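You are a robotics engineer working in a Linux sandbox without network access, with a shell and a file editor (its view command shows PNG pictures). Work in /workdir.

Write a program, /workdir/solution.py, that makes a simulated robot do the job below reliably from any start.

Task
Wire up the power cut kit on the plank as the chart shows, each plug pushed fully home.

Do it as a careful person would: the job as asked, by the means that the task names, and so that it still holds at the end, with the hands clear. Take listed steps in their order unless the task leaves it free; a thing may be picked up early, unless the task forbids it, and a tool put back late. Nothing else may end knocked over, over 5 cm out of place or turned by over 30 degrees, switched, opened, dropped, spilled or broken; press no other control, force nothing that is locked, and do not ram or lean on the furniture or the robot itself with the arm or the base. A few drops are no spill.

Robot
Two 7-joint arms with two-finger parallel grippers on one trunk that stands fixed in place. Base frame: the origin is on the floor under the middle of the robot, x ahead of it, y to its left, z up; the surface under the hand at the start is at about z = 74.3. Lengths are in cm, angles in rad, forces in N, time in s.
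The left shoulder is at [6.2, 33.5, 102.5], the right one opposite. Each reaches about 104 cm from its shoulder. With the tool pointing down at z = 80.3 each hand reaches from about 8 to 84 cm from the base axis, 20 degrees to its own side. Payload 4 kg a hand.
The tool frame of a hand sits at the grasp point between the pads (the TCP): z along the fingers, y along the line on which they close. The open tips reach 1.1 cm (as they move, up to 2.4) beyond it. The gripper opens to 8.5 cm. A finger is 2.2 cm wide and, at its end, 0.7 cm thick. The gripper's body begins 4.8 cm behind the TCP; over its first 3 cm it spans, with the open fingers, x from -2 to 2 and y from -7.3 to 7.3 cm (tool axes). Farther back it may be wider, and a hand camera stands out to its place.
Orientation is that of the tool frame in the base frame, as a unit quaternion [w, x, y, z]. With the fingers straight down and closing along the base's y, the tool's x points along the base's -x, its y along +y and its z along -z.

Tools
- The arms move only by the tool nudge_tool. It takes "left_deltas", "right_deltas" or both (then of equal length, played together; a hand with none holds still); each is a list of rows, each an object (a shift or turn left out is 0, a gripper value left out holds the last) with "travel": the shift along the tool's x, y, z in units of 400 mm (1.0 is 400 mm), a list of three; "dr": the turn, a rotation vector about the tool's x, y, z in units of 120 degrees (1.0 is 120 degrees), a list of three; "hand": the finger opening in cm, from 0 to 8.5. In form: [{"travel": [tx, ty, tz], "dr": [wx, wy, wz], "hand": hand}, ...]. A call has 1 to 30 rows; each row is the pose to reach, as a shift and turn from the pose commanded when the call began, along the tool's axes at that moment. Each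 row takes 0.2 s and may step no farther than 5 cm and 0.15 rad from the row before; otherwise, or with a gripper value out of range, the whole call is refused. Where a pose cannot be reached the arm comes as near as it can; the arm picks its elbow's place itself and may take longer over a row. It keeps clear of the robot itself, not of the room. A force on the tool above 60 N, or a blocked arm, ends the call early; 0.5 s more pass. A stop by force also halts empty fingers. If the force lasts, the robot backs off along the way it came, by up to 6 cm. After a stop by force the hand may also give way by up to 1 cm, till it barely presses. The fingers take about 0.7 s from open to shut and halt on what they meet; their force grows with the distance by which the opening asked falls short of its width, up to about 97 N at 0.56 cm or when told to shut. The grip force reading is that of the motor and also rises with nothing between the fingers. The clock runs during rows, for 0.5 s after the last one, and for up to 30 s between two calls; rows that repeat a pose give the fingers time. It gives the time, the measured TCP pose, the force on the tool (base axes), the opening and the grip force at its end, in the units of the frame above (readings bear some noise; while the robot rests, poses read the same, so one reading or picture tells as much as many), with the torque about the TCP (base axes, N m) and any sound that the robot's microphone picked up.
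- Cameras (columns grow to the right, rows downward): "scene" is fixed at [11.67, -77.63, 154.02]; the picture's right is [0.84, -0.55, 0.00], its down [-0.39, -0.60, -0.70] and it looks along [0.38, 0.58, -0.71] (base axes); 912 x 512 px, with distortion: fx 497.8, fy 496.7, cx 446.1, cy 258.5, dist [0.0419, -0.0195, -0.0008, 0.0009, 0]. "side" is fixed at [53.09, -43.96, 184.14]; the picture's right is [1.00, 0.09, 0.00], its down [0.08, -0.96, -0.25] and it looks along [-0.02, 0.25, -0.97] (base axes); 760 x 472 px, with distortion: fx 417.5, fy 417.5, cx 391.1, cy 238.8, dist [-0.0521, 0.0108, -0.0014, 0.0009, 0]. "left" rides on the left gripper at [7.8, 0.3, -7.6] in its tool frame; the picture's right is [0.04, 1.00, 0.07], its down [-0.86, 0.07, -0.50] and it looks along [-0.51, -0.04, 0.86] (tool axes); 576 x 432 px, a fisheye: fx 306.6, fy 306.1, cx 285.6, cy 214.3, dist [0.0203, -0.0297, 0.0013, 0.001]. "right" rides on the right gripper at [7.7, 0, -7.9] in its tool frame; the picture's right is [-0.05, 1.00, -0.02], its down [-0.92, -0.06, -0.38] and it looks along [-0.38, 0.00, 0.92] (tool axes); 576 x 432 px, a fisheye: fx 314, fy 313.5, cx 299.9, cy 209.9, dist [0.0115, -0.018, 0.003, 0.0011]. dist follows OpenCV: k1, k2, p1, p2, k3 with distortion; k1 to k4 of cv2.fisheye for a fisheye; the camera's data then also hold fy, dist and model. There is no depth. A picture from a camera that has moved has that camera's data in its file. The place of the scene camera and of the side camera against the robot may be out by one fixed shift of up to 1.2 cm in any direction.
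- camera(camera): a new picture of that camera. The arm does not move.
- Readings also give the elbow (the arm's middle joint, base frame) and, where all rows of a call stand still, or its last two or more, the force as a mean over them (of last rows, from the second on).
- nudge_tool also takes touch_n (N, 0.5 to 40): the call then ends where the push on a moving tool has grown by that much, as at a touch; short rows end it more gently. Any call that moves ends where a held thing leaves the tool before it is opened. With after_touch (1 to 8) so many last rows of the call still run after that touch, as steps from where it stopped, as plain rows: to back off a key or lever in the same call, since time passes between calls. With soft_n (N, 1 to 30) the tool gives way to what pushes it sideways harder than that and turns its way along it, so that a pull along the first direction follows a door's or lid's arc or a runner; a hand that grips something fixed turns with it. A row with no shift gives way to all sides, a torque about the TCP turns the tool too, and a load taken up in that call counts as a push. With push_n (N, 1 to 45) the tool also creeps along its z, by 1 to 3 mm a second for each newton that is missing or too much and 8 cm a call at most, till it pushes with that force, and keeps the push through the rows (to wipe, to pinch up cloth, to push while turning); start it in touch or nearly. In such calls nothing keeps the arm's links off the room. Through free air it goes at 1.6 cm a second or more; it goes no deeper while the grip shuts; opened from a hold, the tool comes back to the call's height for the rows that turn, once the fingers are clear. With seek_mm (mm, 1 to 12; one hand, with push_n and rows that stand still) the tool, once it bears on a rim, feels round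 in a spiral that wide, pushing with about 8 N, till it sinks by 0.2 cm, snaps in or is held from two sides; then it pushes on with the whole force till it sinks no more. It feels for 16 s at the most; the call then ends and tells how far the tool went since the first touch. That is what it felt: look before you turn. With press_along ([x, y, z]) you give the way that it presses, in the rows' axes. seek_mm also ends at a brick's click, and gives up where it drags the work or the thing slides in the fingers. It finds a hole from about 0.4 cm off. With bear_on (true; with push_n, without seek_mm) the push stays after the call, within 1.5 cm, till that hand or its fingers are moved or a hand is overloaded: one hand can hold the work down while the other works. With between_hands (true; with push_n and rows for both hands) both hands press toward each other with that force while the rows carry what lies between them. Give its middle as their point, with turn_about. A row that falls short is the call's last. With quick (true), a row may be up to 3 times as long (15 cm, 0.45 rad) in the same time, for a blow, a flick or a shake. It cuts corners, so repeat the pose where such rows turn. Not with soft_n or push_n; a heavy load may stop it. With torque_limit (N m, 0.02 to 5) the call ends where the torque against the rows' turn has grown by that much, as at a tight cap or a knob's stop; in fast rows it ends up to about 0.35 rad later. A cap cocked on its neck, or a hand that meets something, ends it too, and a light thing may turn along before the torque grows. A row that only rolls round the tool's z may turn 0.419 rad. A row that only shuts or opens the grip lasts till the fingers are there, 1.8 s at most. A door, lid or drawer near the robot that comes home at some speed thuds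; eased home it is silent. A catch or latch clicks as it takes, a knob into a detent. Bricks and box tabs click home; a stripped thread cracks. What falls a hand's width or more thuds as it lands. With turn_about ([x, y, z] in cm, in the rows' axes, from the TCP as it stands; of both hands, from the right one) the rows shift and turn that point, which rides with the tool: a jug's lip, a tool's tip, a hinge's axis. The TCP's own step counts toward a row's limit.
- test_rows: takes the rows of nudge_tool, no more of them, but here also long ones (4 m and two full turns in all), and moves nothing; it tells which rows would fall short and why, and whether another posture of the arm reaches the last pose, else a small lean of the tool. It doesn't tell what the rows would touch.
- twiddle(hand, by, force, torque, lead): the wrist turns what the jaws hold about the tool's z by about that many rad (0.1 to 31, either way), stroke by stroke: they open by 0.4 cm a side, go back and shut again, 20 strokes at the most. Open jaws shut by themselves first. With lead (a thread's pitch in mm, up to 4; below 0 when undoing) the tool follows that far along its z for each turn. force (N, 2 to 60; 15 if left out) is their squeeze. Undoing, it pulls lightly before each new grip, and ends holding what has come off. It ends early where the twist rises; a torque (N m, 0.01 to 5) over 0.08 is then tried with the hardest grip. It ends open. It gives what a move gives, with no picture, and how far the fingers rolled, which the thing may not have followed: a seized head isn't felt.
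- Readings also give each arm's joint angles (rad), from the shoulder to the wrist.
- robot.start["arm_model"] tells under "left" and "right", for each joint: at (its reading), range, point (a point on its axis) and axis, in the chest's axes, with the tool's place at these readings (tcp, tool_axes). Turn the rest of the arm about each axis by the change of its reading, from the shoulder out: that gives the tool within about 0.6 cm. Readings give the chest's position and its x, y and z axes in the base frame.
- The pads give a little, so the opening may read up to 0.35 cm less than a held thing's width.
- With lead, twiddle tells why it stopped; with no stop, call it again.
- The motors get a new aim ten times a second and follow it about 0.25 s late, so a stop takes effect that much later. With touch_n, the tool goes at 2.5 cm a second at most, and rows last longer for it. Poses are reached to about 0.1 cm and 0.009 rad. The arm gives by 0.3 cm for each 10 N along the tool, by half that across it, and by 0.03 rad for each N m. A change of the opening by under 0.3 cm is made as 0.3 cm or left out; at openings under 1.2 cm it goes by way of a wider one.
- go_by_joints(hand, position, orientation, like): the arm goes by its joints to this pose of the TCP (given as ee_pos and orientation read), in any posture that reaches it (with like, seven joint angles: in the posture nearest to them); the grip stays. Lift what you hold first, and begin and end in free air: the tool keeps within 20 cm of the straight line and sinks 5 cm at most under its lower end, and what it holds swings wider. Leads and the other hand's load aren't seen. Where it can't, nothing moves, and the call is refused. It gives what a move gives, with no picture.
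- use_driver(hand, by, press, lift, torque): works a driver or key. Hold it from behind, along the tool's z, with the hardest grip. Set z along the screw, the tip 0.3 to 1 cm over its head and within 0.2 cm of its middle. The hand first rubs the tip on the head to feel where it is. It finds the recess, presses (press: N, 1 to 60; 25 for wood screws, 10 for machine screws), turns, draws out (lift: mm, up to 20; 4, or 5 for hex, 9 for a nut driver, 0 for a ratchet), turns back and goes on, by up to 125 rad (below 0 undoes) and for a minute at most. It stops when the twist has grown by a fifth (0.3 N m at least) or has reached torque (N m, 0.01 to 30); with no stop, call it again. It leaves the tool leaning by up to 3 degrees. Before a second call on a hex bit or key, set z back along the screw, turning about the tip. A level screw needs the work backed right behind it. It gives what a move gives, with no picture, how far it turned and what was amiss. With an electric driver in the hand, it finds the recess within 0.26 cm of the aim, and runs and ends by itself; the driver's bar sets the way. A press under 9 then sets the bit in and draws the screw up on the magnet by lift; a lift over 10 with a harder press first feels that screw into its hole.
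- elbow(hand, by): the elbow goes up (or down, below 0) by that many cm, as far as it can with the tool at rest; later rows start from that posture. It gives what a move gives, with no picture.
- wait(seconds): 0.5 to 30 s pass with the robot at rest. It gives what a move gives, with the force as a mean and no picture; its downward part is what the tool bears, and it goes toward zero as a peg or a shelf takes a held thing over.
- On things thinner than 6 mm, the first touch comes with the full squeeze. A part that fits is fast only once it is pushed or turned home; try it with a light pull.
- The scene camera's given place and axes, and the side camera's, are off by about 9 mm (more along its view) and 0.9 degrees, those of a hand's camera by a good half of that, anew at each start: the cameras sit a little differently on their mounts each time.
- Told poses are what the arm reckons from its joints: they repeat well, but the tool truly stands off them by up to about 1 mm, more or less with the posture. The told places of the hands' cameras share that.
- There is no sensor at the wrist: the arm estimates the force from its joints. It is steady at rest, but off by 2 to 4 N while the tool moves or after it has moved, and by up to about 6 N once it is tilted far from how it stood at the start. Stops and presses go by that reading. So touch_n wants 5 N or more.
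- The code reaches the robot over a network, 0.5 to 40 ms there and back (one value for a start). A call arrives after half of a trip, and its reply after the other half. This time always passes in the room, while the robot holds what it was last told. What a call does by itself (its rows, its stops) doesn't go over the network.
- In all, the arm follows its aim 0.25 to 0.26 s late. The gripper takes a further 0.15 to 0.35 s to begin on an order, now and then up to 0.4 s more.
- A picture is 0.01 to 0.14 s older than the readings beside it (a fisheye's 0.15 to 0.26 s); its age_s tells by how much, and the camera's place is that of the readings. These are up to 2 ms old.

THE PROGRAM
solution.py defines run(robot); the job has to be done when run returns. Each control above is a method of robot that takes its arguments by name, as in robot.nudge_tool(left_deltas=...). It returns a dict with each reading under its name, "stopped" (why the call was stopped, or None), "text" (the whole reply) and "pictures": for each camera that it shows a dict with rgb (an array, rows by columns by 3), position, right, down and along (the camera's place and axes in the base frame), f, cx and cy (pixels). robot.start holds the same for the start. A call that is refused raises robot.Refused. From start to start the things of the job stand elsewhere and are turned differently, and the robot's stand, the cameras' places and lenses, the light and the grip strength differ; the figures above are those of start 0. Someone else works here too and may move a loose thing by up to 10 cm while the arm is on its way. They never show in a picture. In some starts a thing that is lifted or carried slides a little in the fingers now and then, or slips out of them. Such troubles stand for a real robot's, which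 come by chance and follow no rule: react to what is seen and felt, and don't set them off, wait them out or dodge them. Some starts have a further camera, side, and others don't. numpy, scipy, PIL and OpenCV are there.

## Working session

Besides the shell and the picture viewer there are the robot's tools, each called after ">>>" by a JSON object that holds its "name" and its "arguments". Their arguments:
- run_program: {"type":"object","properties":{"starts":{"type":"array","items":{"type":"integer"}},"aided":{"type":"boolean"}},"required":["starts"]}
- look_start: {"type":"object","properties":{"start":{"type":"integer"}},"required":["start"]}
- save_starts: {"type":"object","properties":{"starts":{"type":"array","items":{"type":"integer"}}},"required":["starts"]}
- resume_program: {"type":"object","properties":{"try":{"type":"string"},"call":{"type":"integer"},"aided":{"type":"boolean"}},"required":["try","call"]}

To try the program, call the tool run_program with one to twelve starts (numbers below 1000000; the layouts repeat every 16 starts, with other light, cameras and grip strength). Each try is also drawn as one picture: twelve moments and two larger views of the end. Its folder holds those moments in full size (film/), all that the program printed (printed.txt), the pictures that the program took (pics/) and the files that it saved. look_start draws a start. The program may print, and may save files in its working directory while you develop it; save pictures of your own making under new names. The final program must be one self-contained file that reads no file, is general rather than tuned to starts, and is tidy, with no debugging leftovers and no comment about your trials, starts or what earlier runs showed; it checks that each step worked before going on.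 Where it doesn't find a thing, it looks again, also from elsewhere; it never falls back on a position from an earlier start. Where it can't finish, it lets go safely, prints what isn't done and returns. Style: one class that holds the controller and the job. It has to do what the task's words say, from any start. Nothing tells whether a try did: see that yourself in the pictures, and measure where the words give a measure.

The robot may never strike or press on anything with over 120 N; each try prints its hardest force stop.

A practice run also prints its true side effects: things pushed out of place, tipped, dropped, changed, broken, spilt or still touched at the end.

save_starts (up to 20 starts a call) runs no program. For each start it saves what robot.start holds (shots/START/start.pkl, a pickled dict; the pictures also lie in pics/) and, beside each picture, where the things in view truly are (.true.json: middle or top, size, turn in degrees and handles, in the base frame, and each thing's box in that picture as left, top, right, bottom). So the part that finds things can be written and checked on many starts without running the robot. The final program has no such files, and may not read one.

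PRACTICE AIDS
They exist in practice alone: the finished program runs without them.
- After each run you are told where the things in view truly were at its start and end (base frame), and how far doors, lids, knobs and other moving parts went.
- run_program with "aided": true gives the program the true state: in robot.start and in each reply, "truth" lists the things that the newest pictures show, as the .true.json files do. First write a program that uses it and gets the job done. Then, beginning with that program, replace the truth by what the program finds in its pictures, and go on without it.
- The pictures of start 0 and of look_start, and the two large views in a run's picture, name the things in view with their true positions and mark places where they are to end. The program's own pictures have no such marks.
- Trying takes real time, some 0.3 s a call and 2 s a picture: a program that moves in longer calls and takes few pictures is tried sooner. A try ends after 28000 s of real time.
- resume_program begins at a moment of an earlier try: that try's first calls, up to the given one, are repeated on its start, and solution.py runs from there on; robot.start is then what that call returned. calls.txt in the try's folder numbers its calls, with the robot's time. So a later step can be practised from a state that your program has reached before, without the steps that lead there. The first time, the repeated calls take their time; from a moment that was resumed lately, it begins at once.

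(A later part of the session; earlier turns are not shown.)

```bash
cd /workdir; cat src/60_plan.py; cat src/devrun.py src/final.py
```

```text
    # ------------------------------------------------------------------ planning

    def survey(self, distance, stations):
        """Maps the leads on the table anew, from this far before the kit and these places to either side."""
        self.views = []
        for hand in sorted(HANDS, key=lambda hand: -self.apart(self.aim[hand], self.rest_pose(hand))):
            for along in np.array(stations) * (1 if hand == "left" else -1):
                self.views += self.look_from(hand, (-distance, along, 36), (-14, along, 0), 0, 0.8, -0.8)
        self.maps = self.map_leads(self.views)
        self.ends = [end for lead in CHART for end in self.loose_ends(lead)]
        for lead in CHART:
            if (plugs := self.clear_ends(lead)) and not self.begun(lead):
                self.pointing[lead] = np.mean([np.sin(pose[3] - self.kit_heading) for _, pose, _ in plugs])

    def begun(self, lead):
        return any(name in self.plugged for name in CHART[lead])

    def clear_ends(self, lead):
        return [end for end in self.ends if end[0] >= PLUG_MATCH and end[2] in CHART[lead]]

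    def tried(self, lead, pose, radius):
        """How often the lead has been taken near there without getting plugged in."""
        return sum(self.apart(pose, place) < radius for place in self.setbacks[lead])

    def loose_ends(self, lead):
        """The ends of the lead that are still to be plugged in: (match, pose, name of its socket)."""
        names = [name for name in CHART[lead] if name not in self.plugged]
        taken = [self.socket[name] for name in CHART[lead] if name in self.plugged]
        ends = []
        for match, pose in self.find_plugs(self.maps[lead], lead) if names else ():
            if match < PLUG_MATCH:
                over_the_edge = self.to_kit(pose[:3] + 3 * self.turn(pose[3])[:, 0])[0] < TABLE_FRONT
                match = min(match + 0.3 * over_the_edge, PLUG_MATCH - 0.01)
                match -= sum(self.apart(pose, place) < 8 for place in taken)
                if lead not in self.left_at or self.apart(pose, self.left_at[lead]) > 7:
                    match -= 0.3 * self.tried(lead, pose, 3)
            if match > HOPELESS:
                ends.append((match, pose))
        ends = sorted(ends, key=lambda end: -end[0])[:len(names)]
        # The end from which the cable bends to the left belongs in the left socket, or the lead would loop.
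        ends.sort(key=lambda end: end[1][3] - self.trace(self.maps[lead], end[1])[:30][-1][3])
        return [(*end, name) for end, name in zip(ends, names)]

    def crowding(self, views, pose, opening, width):
        """How surely the fingers would meet a lead on their way down and in to a thing of that width.

        The black lead is left to touch, because contact shadows look just like it."""
        blur = 0.035 * min((np.linalg.norm(view["place"] - pose[:3]) for view in views), default=0)
        points = self.fingertips(pose, opening + 0.2, width + blur) + np.outer([0.15, 0.6], UP)[:, None]
        return np.sort(self.occupied(views, points, LEAD_TINTS).ravel())[-6:].mean()

    def carry_way(self, start, goal):
        """A way for a held lead: up, to a lane before the kit, along it while turning, and down."""
        ends = [self.at_height(pose, CARRY_HEIGHT) for pose in (start, goal)]
        for lane in min(self.to_kit(goal[:3])[0], -10) - np.array([0, 4, 8]):
            way = [ends[0], *(self.shifted(end, [lane - self.to_kit(end[:3])[0], 0, 0]) for end in ends), ends[1]]
            if self.free_way(way[1:3], 3):
                break
        return way + [goal]

    def at_socket(self, name, tip, place=(-STANDOFF, 0, 0)):
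        """The hand pose that brings the held plug's tip (in the tool frame) to this place from the socket's mouth."""
        pose = np.r_[self.socket[name], self.kit_heading, LEAN + NOSE_UP, 0]
        pose[:3] -= self.tool_axes(pose) @ tip
        return self.shifted(pose, place)

    def plug_grasp(self, hand, plug, opening, cant=0.0):
        """The hand pose that takes the plug for plugging it in."""
        pose = np.r_[plug[:3] + self.turn(*plug[3:5], cant) @ GRASP_OFFSET, plug[3], LEAN + plug[4], cant]
        return self.unwound(hand, self.off_table(pose, opening, 0 if cant else 0.09))

    def tip_in_hand(self, pose, plug):
        return (plug[:3] + TIP_LENGTH * self.turn(*plug[3:5])[:, 0] - pose[:3]) @ self.tool_axes(pose) * [1, 0, 1]

    def can_plug(self, hand, plug, name, cant=0.0):
        """Whether the hand can take the plug and bring it to the socket, turning it the way that makes no loop."""
        width = self.width(LEAD_OF[name], plug)
        grasp = self.plug_grasp(hand, plug, width, cant)
        way = [grasp, *self.carry_way(grasp, self.at_socket(name, self.tip_in_hand(grasp, plug)))]
        return (abs(grasp[3] - self.kit_heading - self.pointing[LEAD_OF[name]]) < np.pi
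                and self.clearance(grasp, width + 1) > 0.3 and all(self.posture(hand, at) is not None for at in way))

    def plan_plugging(self, views, plug, name):
        """The hand and the opening with which the plug can be taken as it lies and plugged in, or None."""
        width = self.width(LEAD_OF[name], plug)
        for hand in self.nearest_hands(self.socket[name]):
            for opening in (width + 1.0, width + 0.5) if self.can_plug(hand, plug, name) else ():
                if self.crowding(views, self.plug_grasp(hand, plug, width), opening, width) < CROWDED:
                    return hand, opening
        return None

    def plan_handover(self, views, plug, name):
        """How one hand can take a flat plug that lies on edge by its tip and hold it out to the other one, or None.

        That is the giver, its grasp and its pose at the meeting, then the taker and the plug's pose at the meeting."""
        hands = self.nearest_hands(self.socket[name])
        for (taker, giver), way in product((hands, hands[::-1]), (1, -1)):
            grasp = np.r_[plug[:3] + self.turn(*plug[3:5]) @ TIP_OFFSET, plug[3] + np.arccos(way), way * plug[4], 0]
            grasp = self.unwound(giver, self.off_table(grasp, 2, 0.15))
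            if not self.reachable(giver, grasp, 2) or self.crowding(views, grasp, 2, 1.2) > CROWDED:
                continue
            swing = -self.wrap(plug[3] - self.kit_heading, self.pointing[LEAD_OF[name]])
            roll = (45 if taker == "right" else -45) * DEG
            for aside, out in product((0, -7, 7), (15, 11, 19)):
                place = self.to_base([-out, self.to_kit(plug[:3])[1] + aside, CARRY_HEIGHT - 1])
                met = np.r_[place, self.kit_heading, 0, roll]
                offer = np.r_[place + self.turn(met[3], 0, -roll) @ TIP_OFFSET, grasp[3] + swing, 0, -way * roll]
                if self.reachable(giver, offer, 2) and self.can_plug(taker, met, name, roll):
                    return giver, grasp, offer, taker, met
        return None

    def free_spot(self, name, thing, length):
        """The pose in which to lay down the plug, or the cable this length behind it, so that the plug lies free."""
        lead = LEAD_OF[name]
        heading = self.wrap(thing[3] - self.kit_heading, self.pointing[lead])
        swing = np.clip(heading, -1.2, 1.2) - heading
        spots = self.to_base(self.grid(np.arange(-22, -10), np.arange(-45, 46), [thing[2] - self.table]))
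        plugs = spots + length * self.turn(thing[3] + swing)[:, 0]
        bare = np.max([self.maps[other] - 0.3 * (other == "black") for other in CHART], 0) < 0.3
        room = self.on_map(CELL * cv2.distanceTransform(bare.astype(np.uint8), cv2.DIST_L2, 5), plugs[None])[0]
        backward = np.maximum((thing[:3] - spots) @ self.turn(thing[3])[:, 0], 0)
        merit = (np.minimum(room, 4.5) - 0.1 * self.apart(spots, thing) - 0.15 * backward
                 - 0.04 * self.apart(plugs, self.socket[name]) - 0.02 * (self.to_kit(plugs)[:, 0] + 15) ** 2)
        for other in self.plugged.keys() & CHART[lead]:
            merit -= np.maximum(self.apart(spots, self.socket[other]) + length - LEAD_REACH, 0)
        for place in self.setbacks[lead][4:][-4:]:
            merit -= 0.1 * np.maximum(7 - self.apart(plugs, place), 0)
        return np.r_[spots[merit.argmax()], thing[3] + swing, 0, 0]

    def holds(self, views, plug, lead, whole):
        """Where a lead's end can be pinched, the best first: (pose, length to the plug, opening, gap to the table).

        That is the plug's body if it was seen whole, alone or with what lies beside it, and its cable."""
        holds = []
        if whole:
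            width, left = self.width(lead, plug), np.r_[self.turn(plug[3])[:, 1], 0, 0, 0]
            holds += [(0, plug, 0, width, 0.1), (1, plug, 0, width, 0.5)]
            holds += [(5, plug + aside * left, 0, width + 2, 0.1) for aside in (-0.9, 0.9)]
        for length, pose in enumerate(self.trace(self.maps[lead], plug)[1:16], 3):
            near = self.grid([0], np.linspace(-0.5, 0.5, 9), np.arange(0, 2.5, 0.2)) @ self.turn(pose[3]).T
            if self.occupied(views, pose[:3] + near[None], [lead]).max() > 0.25:
                holds.append((0.5 * length, pose, length, 0.7, -0.05))

        def cost(hold):
            least, thing, _, width, gap = hold
            upright = np.r_[thing[:2], self.table + gap + FINGER_REACH, thing[3], 0, 0]
            return least + 10 * self.crowding(views, upright, width + 0.9, width) + 3 * self.tried(lead, thing, 0.8)

        return [(thing, length, width + 0.9, gap) for _, thing, length, width, gap in sorted(holds, key=cost)]

    def plan_shift(self, views, plug, name, whole):
        """How to move an awkward end of a lead: the hand, the grasp, the opening and where to let go; or None."""
        for thing, length, opening, gap in self.holds(views, plug, LEAD_OF[name], whole):
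            spot = self.free_spot(name, thing, length)
            swing = spot[3] - thing[3]
            slants = np.array([0, 9] if length else [0, 9, 18, 27]) * DEG
            for slant, hand, back in product(slants, self.nearest_hands(thing), (0, np.pi)):
                heading = thing[3] + back - self.kit_heading
                grasp = np.r_[thing[:2], self.table, thing[3] + back, slant * np.cos(heading), -slant * np.sin(heading)]
                grasp[:3] -= (FINGER_REACH - 0.2) * self.tool_axes(grasp)[:, 2]
                grasp = self.unwound(hand, self.off_table(grasp, opening, min(gap, 0) if slant else gap))
                goal = np.r_[spot[:3] + self.turn(swing) @ (grasp - thing)[:3] + 0.3 * UP, grasp[3] + swing, grasp[4:]]
                if abs(grasp[5]) < 20 * DEG and all(self.reachable(hand, pose, opening) for pose in (grasp, goal)):
                    self.setbacks[LEAD_OF[name]].append(thing)
                    return hand, grasp, opening, goal
        return None

    def folds(self, plug, lead):
        """Poses between the two strands of a lead whose plugs lie together, those with the most room first."""
        top_view, widths, folds = self.maps[lead], np.arange(1.6, 7, 0.1), []
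        parted = any(match > PLUG_MATCH and self.apart(end, plug) > 3 for match, end in self.find_plugs(top_view, lead))
        if parted or self.begun(lead) or self.on_the_brink(lead, plug):
            return []
        for strand, side in product(self.trace(top_view, plug)[4:15], (1, -1)):
            across = strand[:3] + np.outer(side * widths, self.turn(strand[3])[:, 1])
            colour = self.on_map(top_view, across[None])[0]
            if colour.max() > max(0.25, 2 * colour[0]):
                folds.append(np.r_[(strand[:3] + across[colour.argmax()]) / 2, strand[3:]])
        return sorted(folds, key=lambda fold: max(self.on_map(top_view, self.fingertips(fold, 0.5)[None]).mean(), 0.02))

    def plan_spreading(self, plug, lead):
        """The hand and the pose that put the shut fingers into the fold of a lead, or None."""
        if len(self.setbacks[lead]) > 5 and len(self.setbacks[lead]) % 3:
            return None  # a lead that will not part is mostly moved instead
        for fold, hand, back in product(self.folds(plug, lead), self.nearest_hands(plug), (0, np.pi)):
            pose = self.unwound(hand, self.off_table(fold + [0, 0, 0, back, 0, 0], 0, 0))
            if not self.tried(lead, fold, 1) and self.reachable(hand, pose, SPREAD):
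                self.setbacks[lead].append(fold)
                return hand, pose
        return None

    def on_the_brink(self, lead, end):
        """Whether the end lies by the table's edge, with no socket to keep its lead from falling."""
        x, y, _ = self.to_kit(end[:3])
        return min(x - TABLE_FRONT, TABLE_SIDE - abs(y)) < BRINK and not self.begun(lead)

    def would_bury(self, lead):
        """About how many loose plugs the lead would hang over or fence in, once it is plugged in.

        They count more under the black lead, which is hard to see and to keep the fingers off."""
        left, right = (SOCKETS[name] for name in CHART[lead])
        others = [self.to_kit(pose[:3]) for _, pose, name in self.ends if LEAD_OF[name] != lead]
        count = sum(np.clip((x + 22) / 10, 0, 1.5) for x, y, _ in others if right - 3 < y < left + 3)
        return count * (1.5 if lead == "black" else 1)

    def too_soon(self, lead, end):
        """Whether the end is only to be moved off the brink for now, because its lead would bury others."""
        return self.on_the_brink(lead, end) and self.would_bury(lead) > 1.5 and len(self.setbacks[lead]) < 2

    def leading_end(self, end):
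        """The end itself or, if its lead would cross itself on the way to the socket, the lead's other end."""
        lead = LEAD_OF[end[2]]
        ends = self.clear_ends(lead)
        if len(ends) < 2 or self.too_soon(lead, end[1]) or len(self.setbacks[lead]) > 3:
            return end
        return ends[int(self.pointing[lead] > 0)]

    def next_end(self):
        """The loose end that is best dealt with next: (match, pose, name of its socket), or None."""
        def cost(end):
            match, first, name = self.leading_end(end)
            pose, lead = end[1], LEAD_OF[name]
            out = -self.to_kit(pose[:3])[0]
            urgent = self.on_the_brink(lead, pose) and self.tried(lead, pose, 8) < 3
            awkward = match < PLUG_MATCH or self.plan_plugging(self.views, first, name) is None
            at_risk = not 9 < out < 23
            hidden = any(self.sightings[other] == 0 for other in CHART[lead])
            return (2 * self.would_bury(lead) + awkward + (0.03 - urgent) * out - 1.5 * at_risk - 8 * self.begun(lead)
                    + 4 * hidden + 0.8 * self.tried(lead, pose, 1.5) + max(len(self.setbacks[lead]) - 4, 0))

        return self.leading_end(min(self.ends, key=cost)) if self.ends else None

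import pickle, time
np.set_printoptions(precision=2,suppress=True,linewidth=200)
SABOTAGE=False
class Dev(KitWirer):
    def __init__(k,robot):
        k.LOG=open('log.txt','w'); k.D={'start':{a:b for a,b in robot.start.items()},'ev':[]}; k.S=[]; k.T=[]; k.name=None; k.nok=0
        super().__init__(robot)
    def log(k,*a): print(*a,file=k.LOG,flush=True)
    def kp(k,p): return np.r_[k.to_kit(p[:3]),(p[3]-k.kit_heading)/DEG,p[4:]/DEG] if k.kit_origin is not None else p
    def call(k,c,**kw):
        r=super().call(c,**kw); h=kw.get('hand') or ('left' if 'left_deltas' in kw else 'right'); st=r.get('stopped') or ''; hd=r.get('heard') or ''
        if c=='camera': k.T=[t for t in r.get('truth',[]) if t['name'].endswith('plug')]
        if c not in('wait','camera') or hd:
            k.log('  ',c[:5],h[0],k.kp(k.measured(h)),k.force(h),k.opening(h),k.now['clock'],kw.get('push_n',''),st[:90],hd,'SHORT' if 'out of reach' in r.get('text','') else '','J',np.round(k.now[h+'_joint angles'],1))
            if 'out of reach' in r.get('text','') and kw.get('push_n'): k.S.append('[short]')
            if st and 'as was asked' not in st and not kw.get('seek_mm'): k.S.append('' if 'no way' in st else '[blk]' if 'blocked' in st and kw.get('push_n') else '[STOP %s]'%st[8:80])
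        if hd and hd!='snap': k.S.append('[%s]'%hd)
        return r
    def look(k,c):
        v=super().look(c); v['truth']=k.T; v['jpg']=cv2.imencode('.webp',v['rgb'],[cv2.IMWRITE_WEBP_QUALITY,98])[1]; k.V=getattr(k,'V',[])[-1:]+[v]; return v
    def ev(k,kind,views,*a): k.D['ev'].append((kind,[{x:y for x,y in v.items() if x not in('rgb','leads')} for v in views],*a))
    def survey(k,*a):
        super().survey(*a); k.ev('survey',k.views,dict(k.plugged))
        if a[0]!=12: k.S.append(' again')
    def work_on(k,m,e,n):
        k.name=n; k.log('=====',len([1 for x in k.D['ev'] if x[0]=='survey'])-1,n,round(m,2),k.kp(e)); k.S.append(' '+n.replace(' ','')[:5]+':'); super().work_on(m,e,n)
    def measure_plug(k,V,lead,g):
        p=super().measure_plug(V,lead,g); t=k.near(g,lead); k.ev('close',V,lead,g,p)
        k.log('FIT',len(V),None if p is None else k.kp(p),'true',None if t is None else k.kp(t))
        if p is None: k.S.append('nofit,')
        return p
    def plan_shift(k,V,p,n,w):
        r=super().plan_shift(V,p,n,w); k.ev('shift',V,n,p,w,r); k.log('SHIFT',r and (r[0],k.kp(r[1]),r[2],k.kp(r[3]))); k.S.append('(%s)'%k.why(V,p,n,w) if r else 'noplan,'); return r
    def why(k,V,p,n,whole):
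        w=k.width(LEAD_OF[n],p); g=k.plug_grasp('left',p,w)
        return 'brink' if k.on_the_brink(LEAD_OF[n],p) else '-' if not whole else 'edge' if p[5]>1 else 'tilt' if abs(p[4])>60*DEG else 'kit' if k.clearance(g,w+1)<.3 else 'crowd' if k.crowding(V,g,w+.5,w)>=CROWDED else 'reach' if not k.plan_plugging(V,p,n) else 'tried'
    def take(k,h,g):
        ok=super().take(h,g); r=k.measured(h)[2]-g[2]; k.log('TAKE',round(r,2),k.opening(h))
        if r>.2 or k.opening(h)<.1 and k.S[-1]!='(spread)': k.S.append('take%.1f/%.1f,'%(r,k.opening(h)))
        return ok
    def grip_anew(k,h,l,p):
        a=k.opening(h); r=super().grip_anew(h,l,p); k.S.append('anew%.2f>%.2f,'%(a,k.opening(h))); return r
    def spread(k,h,p):
        k.S.append('(spread)'); k.log('SPREAD',k.kp(p)); k.ev('shift',[],None,p,0,(h,p,0,p+np.r_[2*k.turn(p[3])[:,0],0,0,0])); super().spread(h,p)
    def hand_over(k,n,*a):
        k.S.append('<over>'); k.log('OVER',*[x if isinstance(x,str) else k.kp(x) for x in a]); super().hand_over(n,*a)
    def put_aside(k,h,n):
        k.S.append('aside%.2f,'%k.opening(h)); super().put_aside(h,n)
    def carry(k,h,g):
        r=super().carry(h,g)
        if not r: k.S.append('carryX(%s),'%(k.now['stopped'] or '')[30:44])
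        return r
    def rock(k,h,n,tip,push,a):
        super().rock(h,n,tip,push,a); k.log('ROCK',push,k.tip_place(h,n,tip)); k.S.append('.' if a==2 else '%d'%(push//9-2+(push>40)))
    def insert(k,h,n,tip):
        if 'truth' in k.robot.start:
            v=k.look(h); t=k.near(k.aim[h],LEAD_OF[n]); k.ev('held',[v],n,tip)
            if t is not None: k.log('HELD',n,'tip err',(t[:3]+TIP_LENGTH*k.turn(k.kit_heading,t[4])[:,0]-k.socket[n])@k.turn(k.kit_heading)-k.tip_place(h,n,tip),k.kp(t)[3:5])
        k.nok+=1
        if SABOTAGE and k.nok==1:
            k.S.append('<over edge>'); p=k.at_height(k.aim[h],9); p[4]=0; p=k.shifted(p,[-8,0,0]); q=k.shifted(p,[-40-k.to_kit(p[:3])[0],0,0]); k.move(h,p,q,k.at_height(q,4),step=2.5,touch_n=12); k.grip(h,5); k.move(h,k.at_height(q,16)); k.grip(h,0); return False
        if SABOTAGE and k.nok==6:
            k.S.append('<drop>'); k.grip(h,4); k.settle(h); k.grip(h,0); return False
        r=super().insert(h,n,tip); k.S.append('' if r else 'FAIL,')
        if SABOTAGE and r and k.nok in(3,4,8):
            k.S.append('<half>'); d=k.tip_place(h,n,tip)[0]
            for i in range(20):
                k.move(h,k.shifted(k.aim[h],[-.12,0,-.025]))
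                if k.tip_place(h,n,tip)[0]<d-.45: break
            k.aim[h]=k.measured(h); k.relax(h,np.zeros(3))
        return r
    def near(k,p,lead):
        T=[t for t in k.T if t['name'].startswith(lead)]
        if not T: return None
        t=min(T,key=lambda t:np.linalg.norm(np.array(t['centre'])-p[:3])); return np.r_[t['centre'],(t['yaw']+90)*DEG,(t['tilt']-90)*DEG,0]
    def press_again(k,n,g):
        k.S.append('AGAIN%.2f,'%g); super().press_again(n,g)
    def seat_gap(k,n):
        g=super().seat_gap(n); t=k.near(k.socket[n],LEAD_OF[n]); k.ev('seat',k.V,n,g)
        if g is None and n in k.plugged: k.S.append('GONE,')
        k.log('SEAT',n,g and round(g,2),None if t is None else (t[:3]-k.socket[n])@k.turn(k.kit_heading)); return g
    def wire_up(k):
        if k.robot.start['clock']>0:
            k.plugged=dict.fromkeys(DONE,0.)
            for i in range(NRES):
                if len(k.plugged)==len(DONE): k.work_on(*k.find_end())
            return
        if SABOTAGE:
            for n in SOCKETS: k.seat_gap(n)
        super().wire_up()
ROUNDS=45; DONE=['blue lamp','phone dock','PHONES','solar panel','PANEL','RADIO','LAMP 1','LAMP 2','green lamp']; NRES=8
def run(robot):
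    if robot.start['clock']>0: robot.start['pictures']={c:robot.camera(camera=c)['pictures'][c] for c in ('left','right','scene')}
    t0=time.time(); k=Dev(robot)
    try: k.run()
    finally:
        k.D['state']={a:getattr(k,a,None) for a in ('kit_heading','table','kit_origin','mount_error','socket','sightings')}
        pickle.dump(k.D,open('data.pkl','wb')); print(''.join(k.S),round(time.time()-t0))


def run(robot):
    KitWirer(robot).run()
```

```bash
cd /workdir; cat src/30_cam.py src/40_kit.py src/45_sock.py src/50_leads.py; tail -8 solution.py | cut -c1-200
```

```text
    # ------------------------------------------------------------------- cameras

    def view_of(self, camera, picture):
        view = dict(picture, camera=camera, told_place=np.array(picture["position"], float))
        view["told_axes"] = Rotation.from_matrix(
            np.column_stack([picture[key] for key in ("right", "down", "along")])).as_matrix()
        if camera in HANDS:
            view.update(hand_pose=self.measured(camera), opening=self.opening(camera))
        return self.corrected(view, self.mount_error.get(camera, np.zeros(6)))

    @staticmethod
    def corrected(view, error):
        """The view with its camera shifted and turned by the error of its mount."""
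        return dict(view, place=view["told_place"] + view["told_axes"] @ error[:3],
                    axes=view["told_axes"] @ cv2.Rodrigues(np.array(error[3:]))[0])

    def look(self, camera):
        if camera in HANDS:
            self.settle(camera)
        return self.view_of(camera, self.call("camera", camera=camera)["pictures"][camera])

    @staticmethod
    def project(view, points):
        x, y, z = np.moveaxis((np.asarray(points, float) - view["place"]) @ view["axes"], -1, 0)
        k = np.r_[view.get("dist", ()), np.zeros(5)]
        radius = np.hypot(x, y) + 1e-9
        angle = np.arctan2(radius, z)
        if view.get("model") == "fisheye":
            s = angle * angle
            gain = angle * (1 + s * (k[0] + s * (k[1] + s * (k[2] + s * k[3])))) / radius
            u, v = x * gain, y * gain
        else:
            x, y = x / np.maximum(z, 1e-3), y / np.maximum(z, 1e-3)
            s = x * x + y * y
            gain = 1 + s * (k[0] + s * (k[1] + s * k[4]))
            u = x * gain + 2 * k[2] * x * y + k[3] * (s + 2 * x * x)
            v = y * gain + 2 * k[3] * x * y + k[2] * (s + 2 * y * y)
        pixels = np.stack([u * view["f"] + view["cx"], v * view.get("fy", view["f"]) + view["cy"]], -1)
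        return np.where(angle[..., None] < 1.2, pixels, -1000.0)

    def sample(self, view, image, points, outside=0.0):
        """The image's values where the view sees the points (rows x columns x 3)."""
        pixels = self.project(view, points).astype(np.float32)
        return cv2.remap(image, pixels, None, cv2.INTER_LINEAR, borderValue=(outside,) * 4)

    # ------------------------------------------------------------------- the kit

    def kit_colours(self, view):
        """Where the view shows the colours of the kit's devices."""
        rgb = cv2.GaussianBlur(view["rgb"], (0, 0), 1).astype(np.float32)
        table = self.grid(np.linspace(42, 58, 15), np.linspace(-35, 35, 40), [self.table])
        table = self.sample(view, rgb, table[None])[0]
        table = table[table.min(1) > 0]
        white = np.median(table if len(table) > 20 else rgb.reshape(-1, 3), 0) + 1
        hue, saturation, value = cv2.split(cv2.cvtColor(rgb / white, cv2.COLOR_RGB2HSV))

        def tinted(middle, width, least):
            return (np.abs((hue - middle + 180) % 360 - 180) < width) & (saturation > least)

        masks = {"green": tinted(135, 40, 0.3), "blue": tinted(220, 35, 0.3),
                 "warm": tinted(12, 45, 0.4) & (value > 0.6), "grey": (saturation < 0.2) & (value > 0.55)}
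        return {name: cv2.GaussianBlur(mask.astype(np.float32), (0, 0), 2) for name, mask in masks.items()}

    def find_kit(self, views):
        """Places the kit roughly, by the colours of its devices. Tells whether they match."""
        def box(right, left, depth, height):
            return np.r_[self.grid([0], np.linspace(right, left, 3), [2.5, height - 0.5]),
                         self.grid([depth], [right, left], [height])]

        parts = [("green", box(-33, -27.8, 1, 8), 1), ("blue", box(-43.5, -38.3, 1, 8), 1),
                 ("warm", box(-11.3, 11.3, 9, 11), 1), ("warm", box(17, 25.6, 4, 11.5), 0.5),
                 ("grey", box(-22.7, -16.4, 1, 7.7), 0.5), ("grey", box(34.4, 40.3, 1, 7.5), 0.5),
                 ("grey", self.grid([-2.5], np.linspace(-45, 45, 12), [0]), 1),
                 ("blue", np.r_[self.grid([3.5], [32, 37.5, 43], [11]), self.grid([8], [32, 37.5, 43], [15])], 0.5)]
        colours = [self.kit_colours(view) for view in views]

        def match(poses):
            cos, sin, total = np.cos(poses[:, 2:]), np.sin(poses[:, 2:]), 0
            for name, points, weight in parts:
                x, y, z = 0.975 * points.T
                placed = np.stack(np.broadcast_arrays(poses[:, :1] + cos * x - sin * y,
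                                                      poses[:, 1:2] + sin * x + cos * y, self.table + z), -1)
                for view, masks in zip(views, colours):
                    total = total + weight * self.sample(view, masks[name], placed).mean(1)
            return total / len(views) / sum(part[2] for part in parts)

        poses = self.grid(np.arange(54, 86, 2), np.arange(-40, 41, 2), np.arange(-27, 28, 3) * DEG)
        best = poses[match(poses).argmax()]
        poses = best + self.grid(np.linspace(-3, 3, 13), np.linspace(-4, 4, 17), np.linspace(-4, 4, 17) * DEG)
        scores = match(poses)
        if scores.max() < 0.4:
            return False
        x, y, self.kit_heading = poses[scores.argmax()]
        self.kit_origin = np.array([x, y, self.table])
        return True

    def socket_marks(self, view, middle, reach):
        """The socket-like marks within reach (along, up) of a place on the devices' fronts.

        Each is (flat or not, match, place on the fronts' plane in the kit frame)."""
        cell = 0.07

        def lattice(width, height):
            return np.meshgrid(*(cell * np.arange(-int(half / cell), int(half / cell) + 1) for half in (width, height)))

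        along, up = lattice(reach[0] + 1.3, reach[1] + 0.9)
        points = np.stack([0 * up, along, up], -1) + middle
        value = self.sample(view, view["rgb"].astype(np.float32), self.to_base(points)).max(2)
        value = cv2.GaussianBlur(value, (0, 0), 0.8)
        marks = []
        for flat in (False, True):
            along, up = lattice(1.25 if flat else 0.95, 0.85)
            shape = (np.abs(along) < 0.68) & (np.abs(up) < 0.27) if flat else np.hypot(along, up) < 0.32
            shape = cv2.GaussianBlur(shape.astype(np.float32), (0, 0), 1.4)
            match = cv2.matchTemplate(value, 1 - shape, cv2.TM_CCOEFF_NORMED)
            peaks = (match > 0.75) & (match == cv2.dilate(match, np.ones((9, 9))))
            for row, column in np.argwhere(peaks[1:-1, 1:-1]) + 1:
                patch = value[row:row + shape.shape[0], column:column + shape.shape[1]]
                if patch[shape > 0.8].mean() > 0.8 * np.median(patch) - 5:
                    continue
                place = points[row + shape.shape[0] // 2, column + shape.shape[1] // 2].copy()
                for axis, (a, b, c) in ((1, match[row, column - 1:column + 2]), (2, match[row - 1:row + 2, column])):
                    place[axis] += cell * (c - a) / (4 * b - 2 * a - 2 * c + 1e-9)
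                marks.append((flat, match[row, column], place))
        return [mark for mark in marks
                if not any(other[1] > mark[1] and np.linalg.norm(other[2] - mark[2]) < 0.8 for other in marks)]

    def view_sockets(self, hand, place, along, heading):
        """Adds a view of the sockets to those of the kit."""
        for view in self.look_from(hand, place, (-2, along, 4), heading):
            marks = self.socket_marks(view, [0, along, SOCKET_HEIGHT], (22, 6))
            view["marks"] = [(flat, self.project(view, self.to_base(at))) for flat, match, at in marks if match > 0.88]
            self.kit_views.append(view)

    def fit_sockets(self):
        """Fits the kit's place and size and the hand cameras' mounts to the sockets in its views."""
        along = np.array(list(SOCKETS.values()))
        on_battery = np.array([name.isupper() for name in SOCKETS])
        flats = np.array([LEAD_OF[name] in FLAT_LEADS for name in SOCKETS])
        marks = [(index, *mark) for index, view in enumerate(self.kit_views) for mark in view["marks"]]
        if len(marks) < 15:
            return False
        seen_in, seen_flat, pixels = map(np.array, zip(*marks))

        def sockets(state):
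            places = np.c_[0 * along, along * np.where(on_battery, state[4], 1), 0 * along] + state[17:].reshape(-1, 3)
            return state[:3] + places @ self.turn(state[3]).T

        def mounts(state):
            return dict(zip(HANDS, state[5:17].reshape(2, 6)))

        def misses(state):
            places, errors = sockets(state), mounts(state)
            shown = [self.project(self.corrected(view, errors[view["camera"]]), places) for view in self.kit_views]
            return np.array(shown)[seen_in] - pixels[:, None]

        def gaps(state):
            return np.linalg.norm(misses(state), axis=2) + 1e3 * (seen_flat[:, None] != flats)

        # The state: the middle socket's place, heading, size, both mounts' errors, then each socket's own offset.
        start = np.r_[self.kit_origin + SOCKET_HEIGHT * UP, self.kit_heading, 0.99, np.zeros(12 + 3 * len(along))]
        shifts = self.grid(np.arange(-3, 4), np.arange(-6, 7), [-1, 0, 1])
        trials = start + np.pad(shifts, ((0, 0), (0, len(start) - 3)))
        state = min(trials, key=lambda trial: np.minimum(gaps(trial).min(1), 30).sum())
        slack = np.r_[9, 9, 9, 1, 0.1, [0.35, 0.35, 0.7, 0.007, 0.007, 0.007] * 2,
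                      np.where(on_battery[:, None], 0.03, [0.08, 0.25, 0.05]).ravel()]
        for limit in (30, 12, 5, 2.5):
            nearest, kept = gaps(state).argmin(1), np.flatnonzero(gaps(state).min(1) < limit)
            state = least_squares(lambda s: np.r_[misses(s)[kept, nearest[kept]].ravel(), 0.5 * (s - start) / slack],
                                  state, loss="soft_l1", f_scale=limit / 4, x_scale=slack, max_nfev=15).x
        if len(kept) < 0.7 * len(marks) or len(set(nearest[kept])) < 7:
            return False
        self.table, self.kit_heading = state[2] - SOCKET_HEIGHT * state[4], state[3]
        self.kit_origin = np.r_[state[:2], self.table]
        self.mount_error = mounts(state)
        self.socket = dict(zip(SOCKETS, sockets(state)))
        self.sightings = dict(zip(SOCKETS, np.bincount(nearest[kept], minlength=len(SOCKETS))))
        return True

    def measure_kit(self):
        """Views the sockets with both hands' cameras, turned many ways, and fits the kit to them."""
        for hand, side in zip(HANDS, (1, -1)):
            for distance, along, heading in ((16, 30, 120), (16, 8, 80), (9, 2, 0), (9, 17, 0), (9, 33, 0),
                                             (16, 31, -70), (16, 12, -130)):
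                self.view_sockets(hand, (-distance, side * along, 22), side * along, side * heading * DEG)
        return self.fit_sockets()

    def sight_socket(self, name):
        """Looks for a socket that has hardly been seen yet. Tells whether it has been seen."""
        along = self.to_kit(self.socket[name])[1]
        for aside in (-6, 6, 0):
            if self.sightings[name] < 3:
                self.view_sockets(self.nearest_hands(self.socket[name])[0], (-12, along + aside, 20), along, 0)
                self.fit_sockets()
        return self.sightings[name] > 0

    def locate_kit(self):
        views = [self.view_of(camera, picture) for camera, picture in self.robot.start["pictures"].items()]
        for hand in HANDS:
            if not self.straighten(hand, self.rest_pose(hand)):
                self.park(hand)
        for inward in (10, 22, 30):
            if self.find_kit(views) and self.measure_kit():
                return True
            for hand in HANDS:
                pose = self.rest_pose(hand)
                self.move(hand, *self.over_the_top(hand, pose + [6, -inward * np.sign(pose[1]), 4, 0, 20 * DEG, 0]))
            views = [self.look(view["camera"]) for view in views]
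        return self.find_kit(views) and self.measure_kit()

    # ------------------------------------------------------------- seeing the leads

    def hand_mask(self, view):
        """Where the hand's own fingers, or the lens's rim, hide the room."""
        rows, columns = np.indices(view["rgb"].shape[:2])
        mask = (np.hypot(columns - view["cx"], rows - view["cy"]) > 0.93 * view["f"]).astype(np.uint8)
        pose, half = view["hand_pose"], view["opening"] / 2
        tip = self.finger_reach(view["opening"])
        links = ((1.2, half - 0.05, half + 0.9, 4, -0.1), (1.6, half, half + 2.6, 6, 1.6), (2.1, 0, half + 3.6, 8, 3.6))
        for side, (x, inner, outer, back, front) in product((-1, 1), links):
            box = self.grid([-x, x], side * np.linspace(inner, outer, 4), [tip - back, tip - front])
            pixels = self.project(view, pose[:3] + box @ self.tool_axes(pose).T)
            cv2.fillConvexPoly(mask, cv2.convexHull(pixels[pixels[:, 0] > -999].round().astype(np.int32)), 1)
        return mask > 0

    @staticmethod
    def finger_reach(opening):
        """How far the fingertips reach beyond the TCP."""
        return FINGER_REACH - 1.3 * (opening / WIDE_OPEN) ** 2.8

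    def table_mask(self, view):
        """Where the view shows the table in front of the plank."""
        mask = np.zeros(view["rgb"].shape[:2], np.uint8)
        tile = self.grid([0, 1], [0, 1], [0]) * [(PLANK_FRONT - TABLE_FRONT) / 7, 5, 0]
        corners = self.grid(TABLE_FRONT + tile[-1, 0] * np.arange(7), np.arange(-TABLE_SIDE, TABLE_SIDE, 5), [0])
        for pixels in self.project(view, self.to_base(corners[:, None] + tile)):
            if pixels.min() > -999:
                cv2.fillConvexPoly(mask, cv2.convexHull(pixels.round().astype(np.int32)), 1)
        return mask > 0

    def against_table(self, view):
        """The picture's colours as multiples of the bare table's colour nearby."""
        rgb = cv2.GaussianBlur(view["rgb"].astype(np.float32), (0, 0), 0.6) + 1
        table = self.table_mask(view) & ~self.hand_mask(view)
        white = np.median(rgb[table] if table.any() else rgb.reshape(-1, 3), 0)
        ratio = rgb / white
        for least in (0.55, 0.85):
            bare = (table & (ratio.min(2) > least) & (ratio.min(2) > 0.85 * ratio.max(2))).astype(np.float32)
            share = cv2.blur(bare, (71, 71))[..., None] + 0.01
            ratio = rgb * share / (cv2.blur(rgb * bare[..., None], (71, 71)) + 0.01 * white)
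        return ratio

    def lead_colours(self, view):
        """How much each pixel looks like each lead, from 0 to about 1, and under "clear" where that can be told."""
        if "leads" not in view:
            hue, saturation, value = cv2.split(cv2.cvtColor(self.against_table(view), cv2.COLOR_RGB2HSV))
            chroma = saturation * value - 0.06
            leads = {lead: np.clip(chroma / strength, 0, 1) * (np.abs(self.wrap((hue - tint) * DEG)) < width * DEG)
                     for lead, (tint, width, strength) in LEAD_TINTS.items()}
            leads["black"] = np.clip(np.log(0.8 / value) / 0.7, 0, 1.5) * np.clip((0.4 - saturation) / 0.12, 0, 1)
            leads["clear"] = (self.table_mask(view) & ~self.hand_mask(view)).astype(np.float32)
            view["leads"] = leads
        return view["leads"]

    def map_leads(self, views, height=0.6):
        """Top views of the table, one for each lead, with rows along the kit's x and columns along its y."""
        x, y = np.meshgrid(np.arange(TABLE_FRONT - 3, 2, CELL), np.arange(-TABLE_SIDE, TABLE_SIDE, CELL), indexing="ij")
        points = self.to_base(np.stack([x, y, 0 * x + height], -1))
        sums, total = dict.fromkeys(CHART, 0), np.full(x.shape, 1e-7)
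        for view in views:
            colours = self.lead_colours(view)
            seen = self.sample(view, np.dstack([colours[name] for name in (*CHART, "clear")]), points)
            weight = seen[..., -1] * (30 / np.linalg.norm(points - view["place"], axis=2)) ** 12
            total = total + weight
            for index, lead in enumerate(CHART):
                sums[lead] = sums[lead] + weight * np.minimum(seen[..., index], 1)
        return {lead: (sums[lead] / total).astype(np.float32) for lead in CHART}

    def on_map(self, top_view, points):
        """The top view's values under the points (rows x columns x 3)."""
        cells = (self.to_kit(points)[..., 1::-1] - [-TABLE_SIDE, TABLE_FRONT - 3]) / CELL
        return cv2.remap(top_view, cells.astype(np.float32), None, cv2.INTER_LINEAR)

    def best_matches(self, top_view, zones, least, apart):
        """Where a pattern of weighted zones fits the top view: (match, x, y, heading), the best first."""
        x, y = np.meshgrid(*[CELL * np.arange(-25, 26)] * 2, indexing="ij")
        best, headings, found = np.zeros_like(top_view), np.zeros(top_view.shape), []
        for heading in np.arange(-180, 180, 7.5) * DEG:
            ahead, aside = x * np.cos(heading) + y * np.sin(heading), np.abs(y * np.cos(heading) - x * np.sin(heading))
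            pattern = 0
            for back, front, inner, outer, weight in zones:
                inside = np.minimum(np.minimum(ahead - back, front - ahead), np.minimum(aside - inner, outer - aside))
                zone = np.clip(inside / CELL + 0.5, 0, 1)
                pattern = pattern + weight * zone / zone.sum()
            match = cv2.filter2D(top_view, -1, pattern.astype(np.float32), borderType=cv2.BORDER_CONSTANT)
            headings[match > best], best = heading, np.maximum(match, best)
        while best.max() > least and len(found) < 30:
            row, column = np.unravel_index(best.argmax(), best.shape)
            place = self.to_base([TABLE_FRONT - 3 + row * CELL, -TABLE_SIDE + column * CELL, 0])
            found.append((float(best.max()), *place[:2], headings[row, column] + self.kit_heading))
            cv2.circle(best, (int(column), int(row)), int(apart / CELL), 0, -1)
        return found

    def find_plugs(self, top_view, lead):
        """This lead's ends on its top view as (match, pose). A plug matches by about 1, a bare cable by less."""
        length, width, height = self.body(lead)
        beyond = 2.5 if lead == "black" else length + 0.35
        zones = [(0.1 - length, length - 0.1, -1, width - 0.05, 0.6),  # the body
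                 (0.1 - length, length - 0.1, 0.3, width - 0.05, 0.5),  # its flanks
                 (-3.0, -1.5, -1, 0.2, 0.3),  # the cable
                 (-2.6, -1.6, 0.5, width + 0.3, -0.25),  # beside the cable
                 (-length, length, width + 0.3, width + 0.6, -0.3),  # beside the body
                 (beyond, beyond + 1, -1, 0.4, -0.45)]  # ahead of it
        plugs = []
        for match, x, y, heading in self.best_matches(top_view, zones, 0.3, 1.0):
            pose = np.array([x, y, self.table + height, heading, 0, 0])
            offsets = [np.abs((pose - other)[:3] @ self.turn(other[3])) for _, other in plugs]
            if not any(ahead < 2.6 and aside < 1.6 * width for ahead, aside, _ in offsets):
                plugs.append((match, pose))
        return plugs

    def trace(self, top_view, plug):
        """Poses along the cable behind a plug on its top view, 1 cm apart, each heading toward the plug."""
        poses, bends = [np.r_[plug[:3] - 2 * self.turn(plug[3])[:, 0], plug[3], 0, 0]], np.linspace(-0.8, 0.8, 21)
        while len(poses) < 40:
            headings = poses[-1][3] + bends
            ways = np.c_[np.cos(headings), np.sin(headings), 0 * bends]
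            colour = self.on_map(top_view, poses[-1][:3] - np.linspace(0.5, 2, 9)[:, None, None] * ways).mean(0)
            best = np.argmax(colour * (1 - 0.6 * bends ** 2))
            if colour[best] < 0.15:
                break
            poses.append(np.r_[poses[-1][:3] - ways[best], headings[best], 0, 0])
        return [self.at_height(pose, CABLE / 2) for pose in poses]

    def occupied(self, views, points, leads):
        """How surely one of the leads is at each point (rows x columns x 3): all views must show it there."""
        seen = [np.full(points.shape[:2], np.nan)]
        for view in views:
            colours = self.lead_colours(view)
            shown = np.where(colours["clear"] > 0, np.max([colours[lead] for lead in leads], 0), np.float32("nan"))
            seen.append(self.sample(view, shown, points, np.nan))
        return np.nan_to_num(np.fmin.reduce(seen))

    def gone(self, view, lead, plug):
        """Whether the view shows the plug's place, and no plug there."""
        colours = self.lead_colours(view)
        colour, clear = (self.sample(view, colours[name], plug[None, None, :3]).item() for name in (lead, "clear"))
        return clear > 0.99 and colour < 0.3

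    @staticmethod
    def body(lead):
        """Half the length, width and height of the body of this lead's plugs."""
        return np.array(FLAT_BODY if lead in FLAT_LEADS else ROUND_BODY)

    def width(self, lead, plug):
        """The width of the plug's body as it lies."""
        return 2 * np.abs(self.turn(0, 0, plug[5])[1]) @ self.body(lead)

    def resting(self, lead, plug):
        """The plug's pose with its body down on the table."""
        return self.at_height(plug, np.abs(self.plug_axes(plug)[2]) @ self.body(lead))

    def body_edges(self, view, lead, pose, reach):
        """Points on the body's outline, their outward ways in the view, the edges there, and how many were sought."""
        half, axes = self.body(lead), self.plug_axes(pose)
        corners = (self.grid(*[[-1, 1]] * 3)[:, None] * (half - 0.11 * (1 - np.eye(3)))).reshape(-1, 3)
        pixels = self.project(view, pose[:3] + corners @ axes.T)
        ring = cv2.convexHull(pixels.astype(np.float32), returnPoints=False).ravel()
        ring = np.r_[ring, ring[0]]
        sides = np.diff(pixels[ring], axis=0)
        run = np.r_[0, np.cumsum(np.linalg.norm(sides, axis=1) + 1e-6)]
        stops = (np.arange(OUTLINE) + 0.5) / OUTLINE * run[-1]
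        points = np.column_stack([np.interp(stops, run, corners[ring, axis]) for axis in range(3)])
        outward = (sides[:, ::-1] * [1, -1] / np.diff(run)[:, None])[np.searchsorted(run, stops) - 1]

        sight = (view["place"] - pose[:3]) @ axes
        depth = np.linspace(-1.5, 1.5, 13)
        ahead, aside, up = np.moveaxis(points[:, None] + depth[:, None] * sight / np.linalg.norm(sight), -1, 0)
        boot = (ahead < 0.2 - half[0]) & (np.hypot(aside, up) < 0.45)
        tip = (ahead > half[0] - 0.2) & (np.abs(aside) < half[1] - 0.2) & (np.abs(up) < 0.33) & (depth > 0)

        steps = np.arange(-reach - 1, reach + 1.1, 0.25)
        lines = self.project(view, pose[:3] + points @ axes.T)[:, None] + steps[:, None] * outward[:, None]
        colour, clear = (cv2.remap(self.lead_colours(view)[name], lines.astype(np.float32), None, cv2.INTER_CUBIC)
                         for name in (lead, "clear"))
        drop = (colour[:, :-8] - colour[:, 8:]) * (colour[:, :-8] > 0.5)
        best = (drop * (1 - 0.3 * (steps[4:-4] / reach) ** 2)).argmax(1)
        each = np.arange(OUTLINE)
        wanted = ~(boot | tip).any(1) & (clear[:, 0] > 0.5)
        found = wanted & (drop[each, best] > 0.2) & (best > 0) & (best < drop.shape[1] - 1)
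        return points[found], outward[found], lines[each, best + 4][found], wanted.sum()

    def fit_plug(self, views, lead, pose, level=False):
        """The plug's pose that fits its outline in the views, and the share of the outline that was seen.

        With level, the plug keeps the height, pitch and roll of the pose."""
        start = state = np.r_[pose, 1.0, 0.4]  # then the plug's size, and how far edges bleed outward in pixels
        free = 0.01 if level else 1
        slack = np.array([1, 1, 0.5 * free, 0.5, 0.2 * free, 0.3 * free, 0.02, 0.2])
        corners = self.grid(*[[-1, 1]] * 3) * self.body(lead)

        def misses(trial):
            axes = self.plug_axes(trial) * trial[6]
            return np.concatenate([((self.project(view, trial[:3] + points @ axes.T) - edges) * outward).sum(1)
                                   for view, (points, outward, edges, _) in zip(views, outlines)]) + trial[7]

        def residuals(trial):
            sunk = self.table - trial[2] - corners @ self.plug_axes(trial)[2]
            return np.r_[misses(trial), (trial - start) / slack, np.tile(np.maximum(8 * sunk, 0), 8)]

        for reach in (8, 6, 4, 3, 3):
            outlines = [self.body_edges(view, lead, state[:6], reach) for view in views]
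            state = least_squares(residuals, state, loss="cauchy", f_scale=reach / 3, x_scale=slack, max_nfev=6).x
        wanted = max(sum(outline[3] for outline in outlines), OUTLINE / 2)
        return state[:6], np.exp(-misses(state) ** 2 / 2).sum() / wanted

    def measure_plug(self, views, lead, guess):
        """The plug's pose as the views show it near the guess, or None. It may lie flat, tilted or on an edge."""
        lying = self.resting(lead, np.r_[guess[:4], 0, 0])
        ahead = np.r_[self.turn(guess[3])[:, 0], 0, 0, 0]
        fits = [self.fit_plug(views, lead, lying + shift * ahead, level=True) for shift in (-0.4, 0.4)]
        lying = max(fits, key=lambda fit: fit[1])[0]

        tilted, share = self.fit_plug(views, lead, lying)
        tilted[5] = 0
        lift = tilted[2] - self.resting(lead, tilted)[2]
        if abs(tilted[4]) > 3.5 * DEG or lift > 0.3:
            fits.append((tilted if lift > 0.2 else self.resting(lead, tilted), share - 0.02))

        roll = (90 if lead in FLAT_LEADS else 45) * DEG
        on_edge, share = self.fit_plug(views, lead, self.resting(lead, np.r_[lying[:5], roll]))
        if abs(on_edge[5] - roll) < 25 * DEG and on_edge[2] > self.resting(lead, on_edge)[2] - 0.3:
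            fits.append((np.r_[on_edge[:5], roll], share - 0.09))

        plug, share = max(fits, key=lambda fit: fit[1])
        beyond = np.outer([1, -1], np.linspace(1.6, 2.8, 5))[..., None] * self.plug_axes(plug)[:, 0]
        cable_ahead, cable_behind = self.occupied(views, plug[:3] + beyond, [lead]).mean(1)
        if cable_ahead > cable_behind + 0.2:
            plug[3:5] = plug[3] + np.pi, -plug[4]
        return plug if share > 0.45 else None

DONE=['PHONES', 'blue lamp', 'solar panel', 'PANEL', 'RADIO', 'radio', 'LAMP 1', 'LAMP 2', 'green lamp']; NRES=3
def _locate(k):
    k.__dict__.update(pickle.loads(b'\x80\x04\x95l\x05\x00\x00\x00\x00\x00\x00}\x94(\x8c\x0bkit_heading\x94\x8c\x16numpy._core.multiarray\x94\x8c\x06scalar\x94\x93\x94\x8c\x05numpy\x94\x8c\x05dtype\x9
Dev.locate_kit=_locate
def _run(k):
    k.locate_kit(); k.wire_up()
Dev.run=_run
```

>>> {"name": "resume_program", "arguments": {"try": "040_start0", "call": 172}}

```text
start 0: the program ran to its end; ended at 506 s after 65 calls; force stops 0; side effects: none; picture: runs/054_start0/film.png
truly, at the start (base frame, cm): red lead middle [59.0, 4.6, 74.6]; red plug middle [58.2, -6.4, 74.9], turned -161.0 degrees; red plug middle [60.3, -8.2, 74.9], turned -178.0 degrees; black lead middle [53.1, 20.3, 74.6]; black plug middle [43.0, 12.8, 74.8], turned 119.0 degrees; black plug middle [54.5, 12.3, 74.8], turned 163.0 degrees; yellow lead middle [43.9, -7.4, 74.6]; yellow plug middle [47.3, 3.5, 74.8], turned -25.0 degrees; yellow plug middle [47.4, -0.3, 74.8], turned -13.0 degrees; green lead middle [52.8, -50.4, 74.6]; green plug middle [42.1, -54.4, 74.9], turned 125.0 degrees; green plug middle [46.1, -60.6, 74.9], turned 123.0 degrees; blue lead middle [43.9, -18.3,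 74.6]; blue plug middle [48.3, -6.3, 74.9], turned -31.0 degrees; blue plug middle [53.9, -10.2, 74.9], turned -73.0 degrees
truly, at the end (base frame, cm): red lead middle [59.1, 4.6, 74.6]; red plug middle [58.1, -6.5, 74.9], turned -165.0 degrees; red plug middle [60.3, -8.2, 74.9], turned -178.0 degrees; black lead middle [53.1, 20.3, 74.6]; black plug middle [43.0, 12.8, 74.8], turned 119.0 degrees; black plug middle [54.5, 12.3, 74.8], turned 163.0 degrees; yellow lead middle [56.8, -22.2, 77.7]; yellow plug middle [64.0, -12.5, 79.0], turned -98.0 degrees; yellow plug middle [61.0, -31.8, 79.1], turned -99.0 degrees; green lead middle [52.8, -50.4, 74.6]; green plug middle [42.1, -54.4, 74.9], turned 125.0 degrees; green plug middle [46.1, -60.6, 74.9], turned 123.0 degrees; blue lead middle [48.1, -26.4, 74.7]; blue plug middle [56.7, -17.9, 75.0], turned -20.0 degrees; blue plug middle [58.3, -19.4, 74.9], turned -66.0 degrees; wiring chart middle [91.7, -10.1, 92.7], turned -103.0 degrees
 phone:<over>0. 189
```

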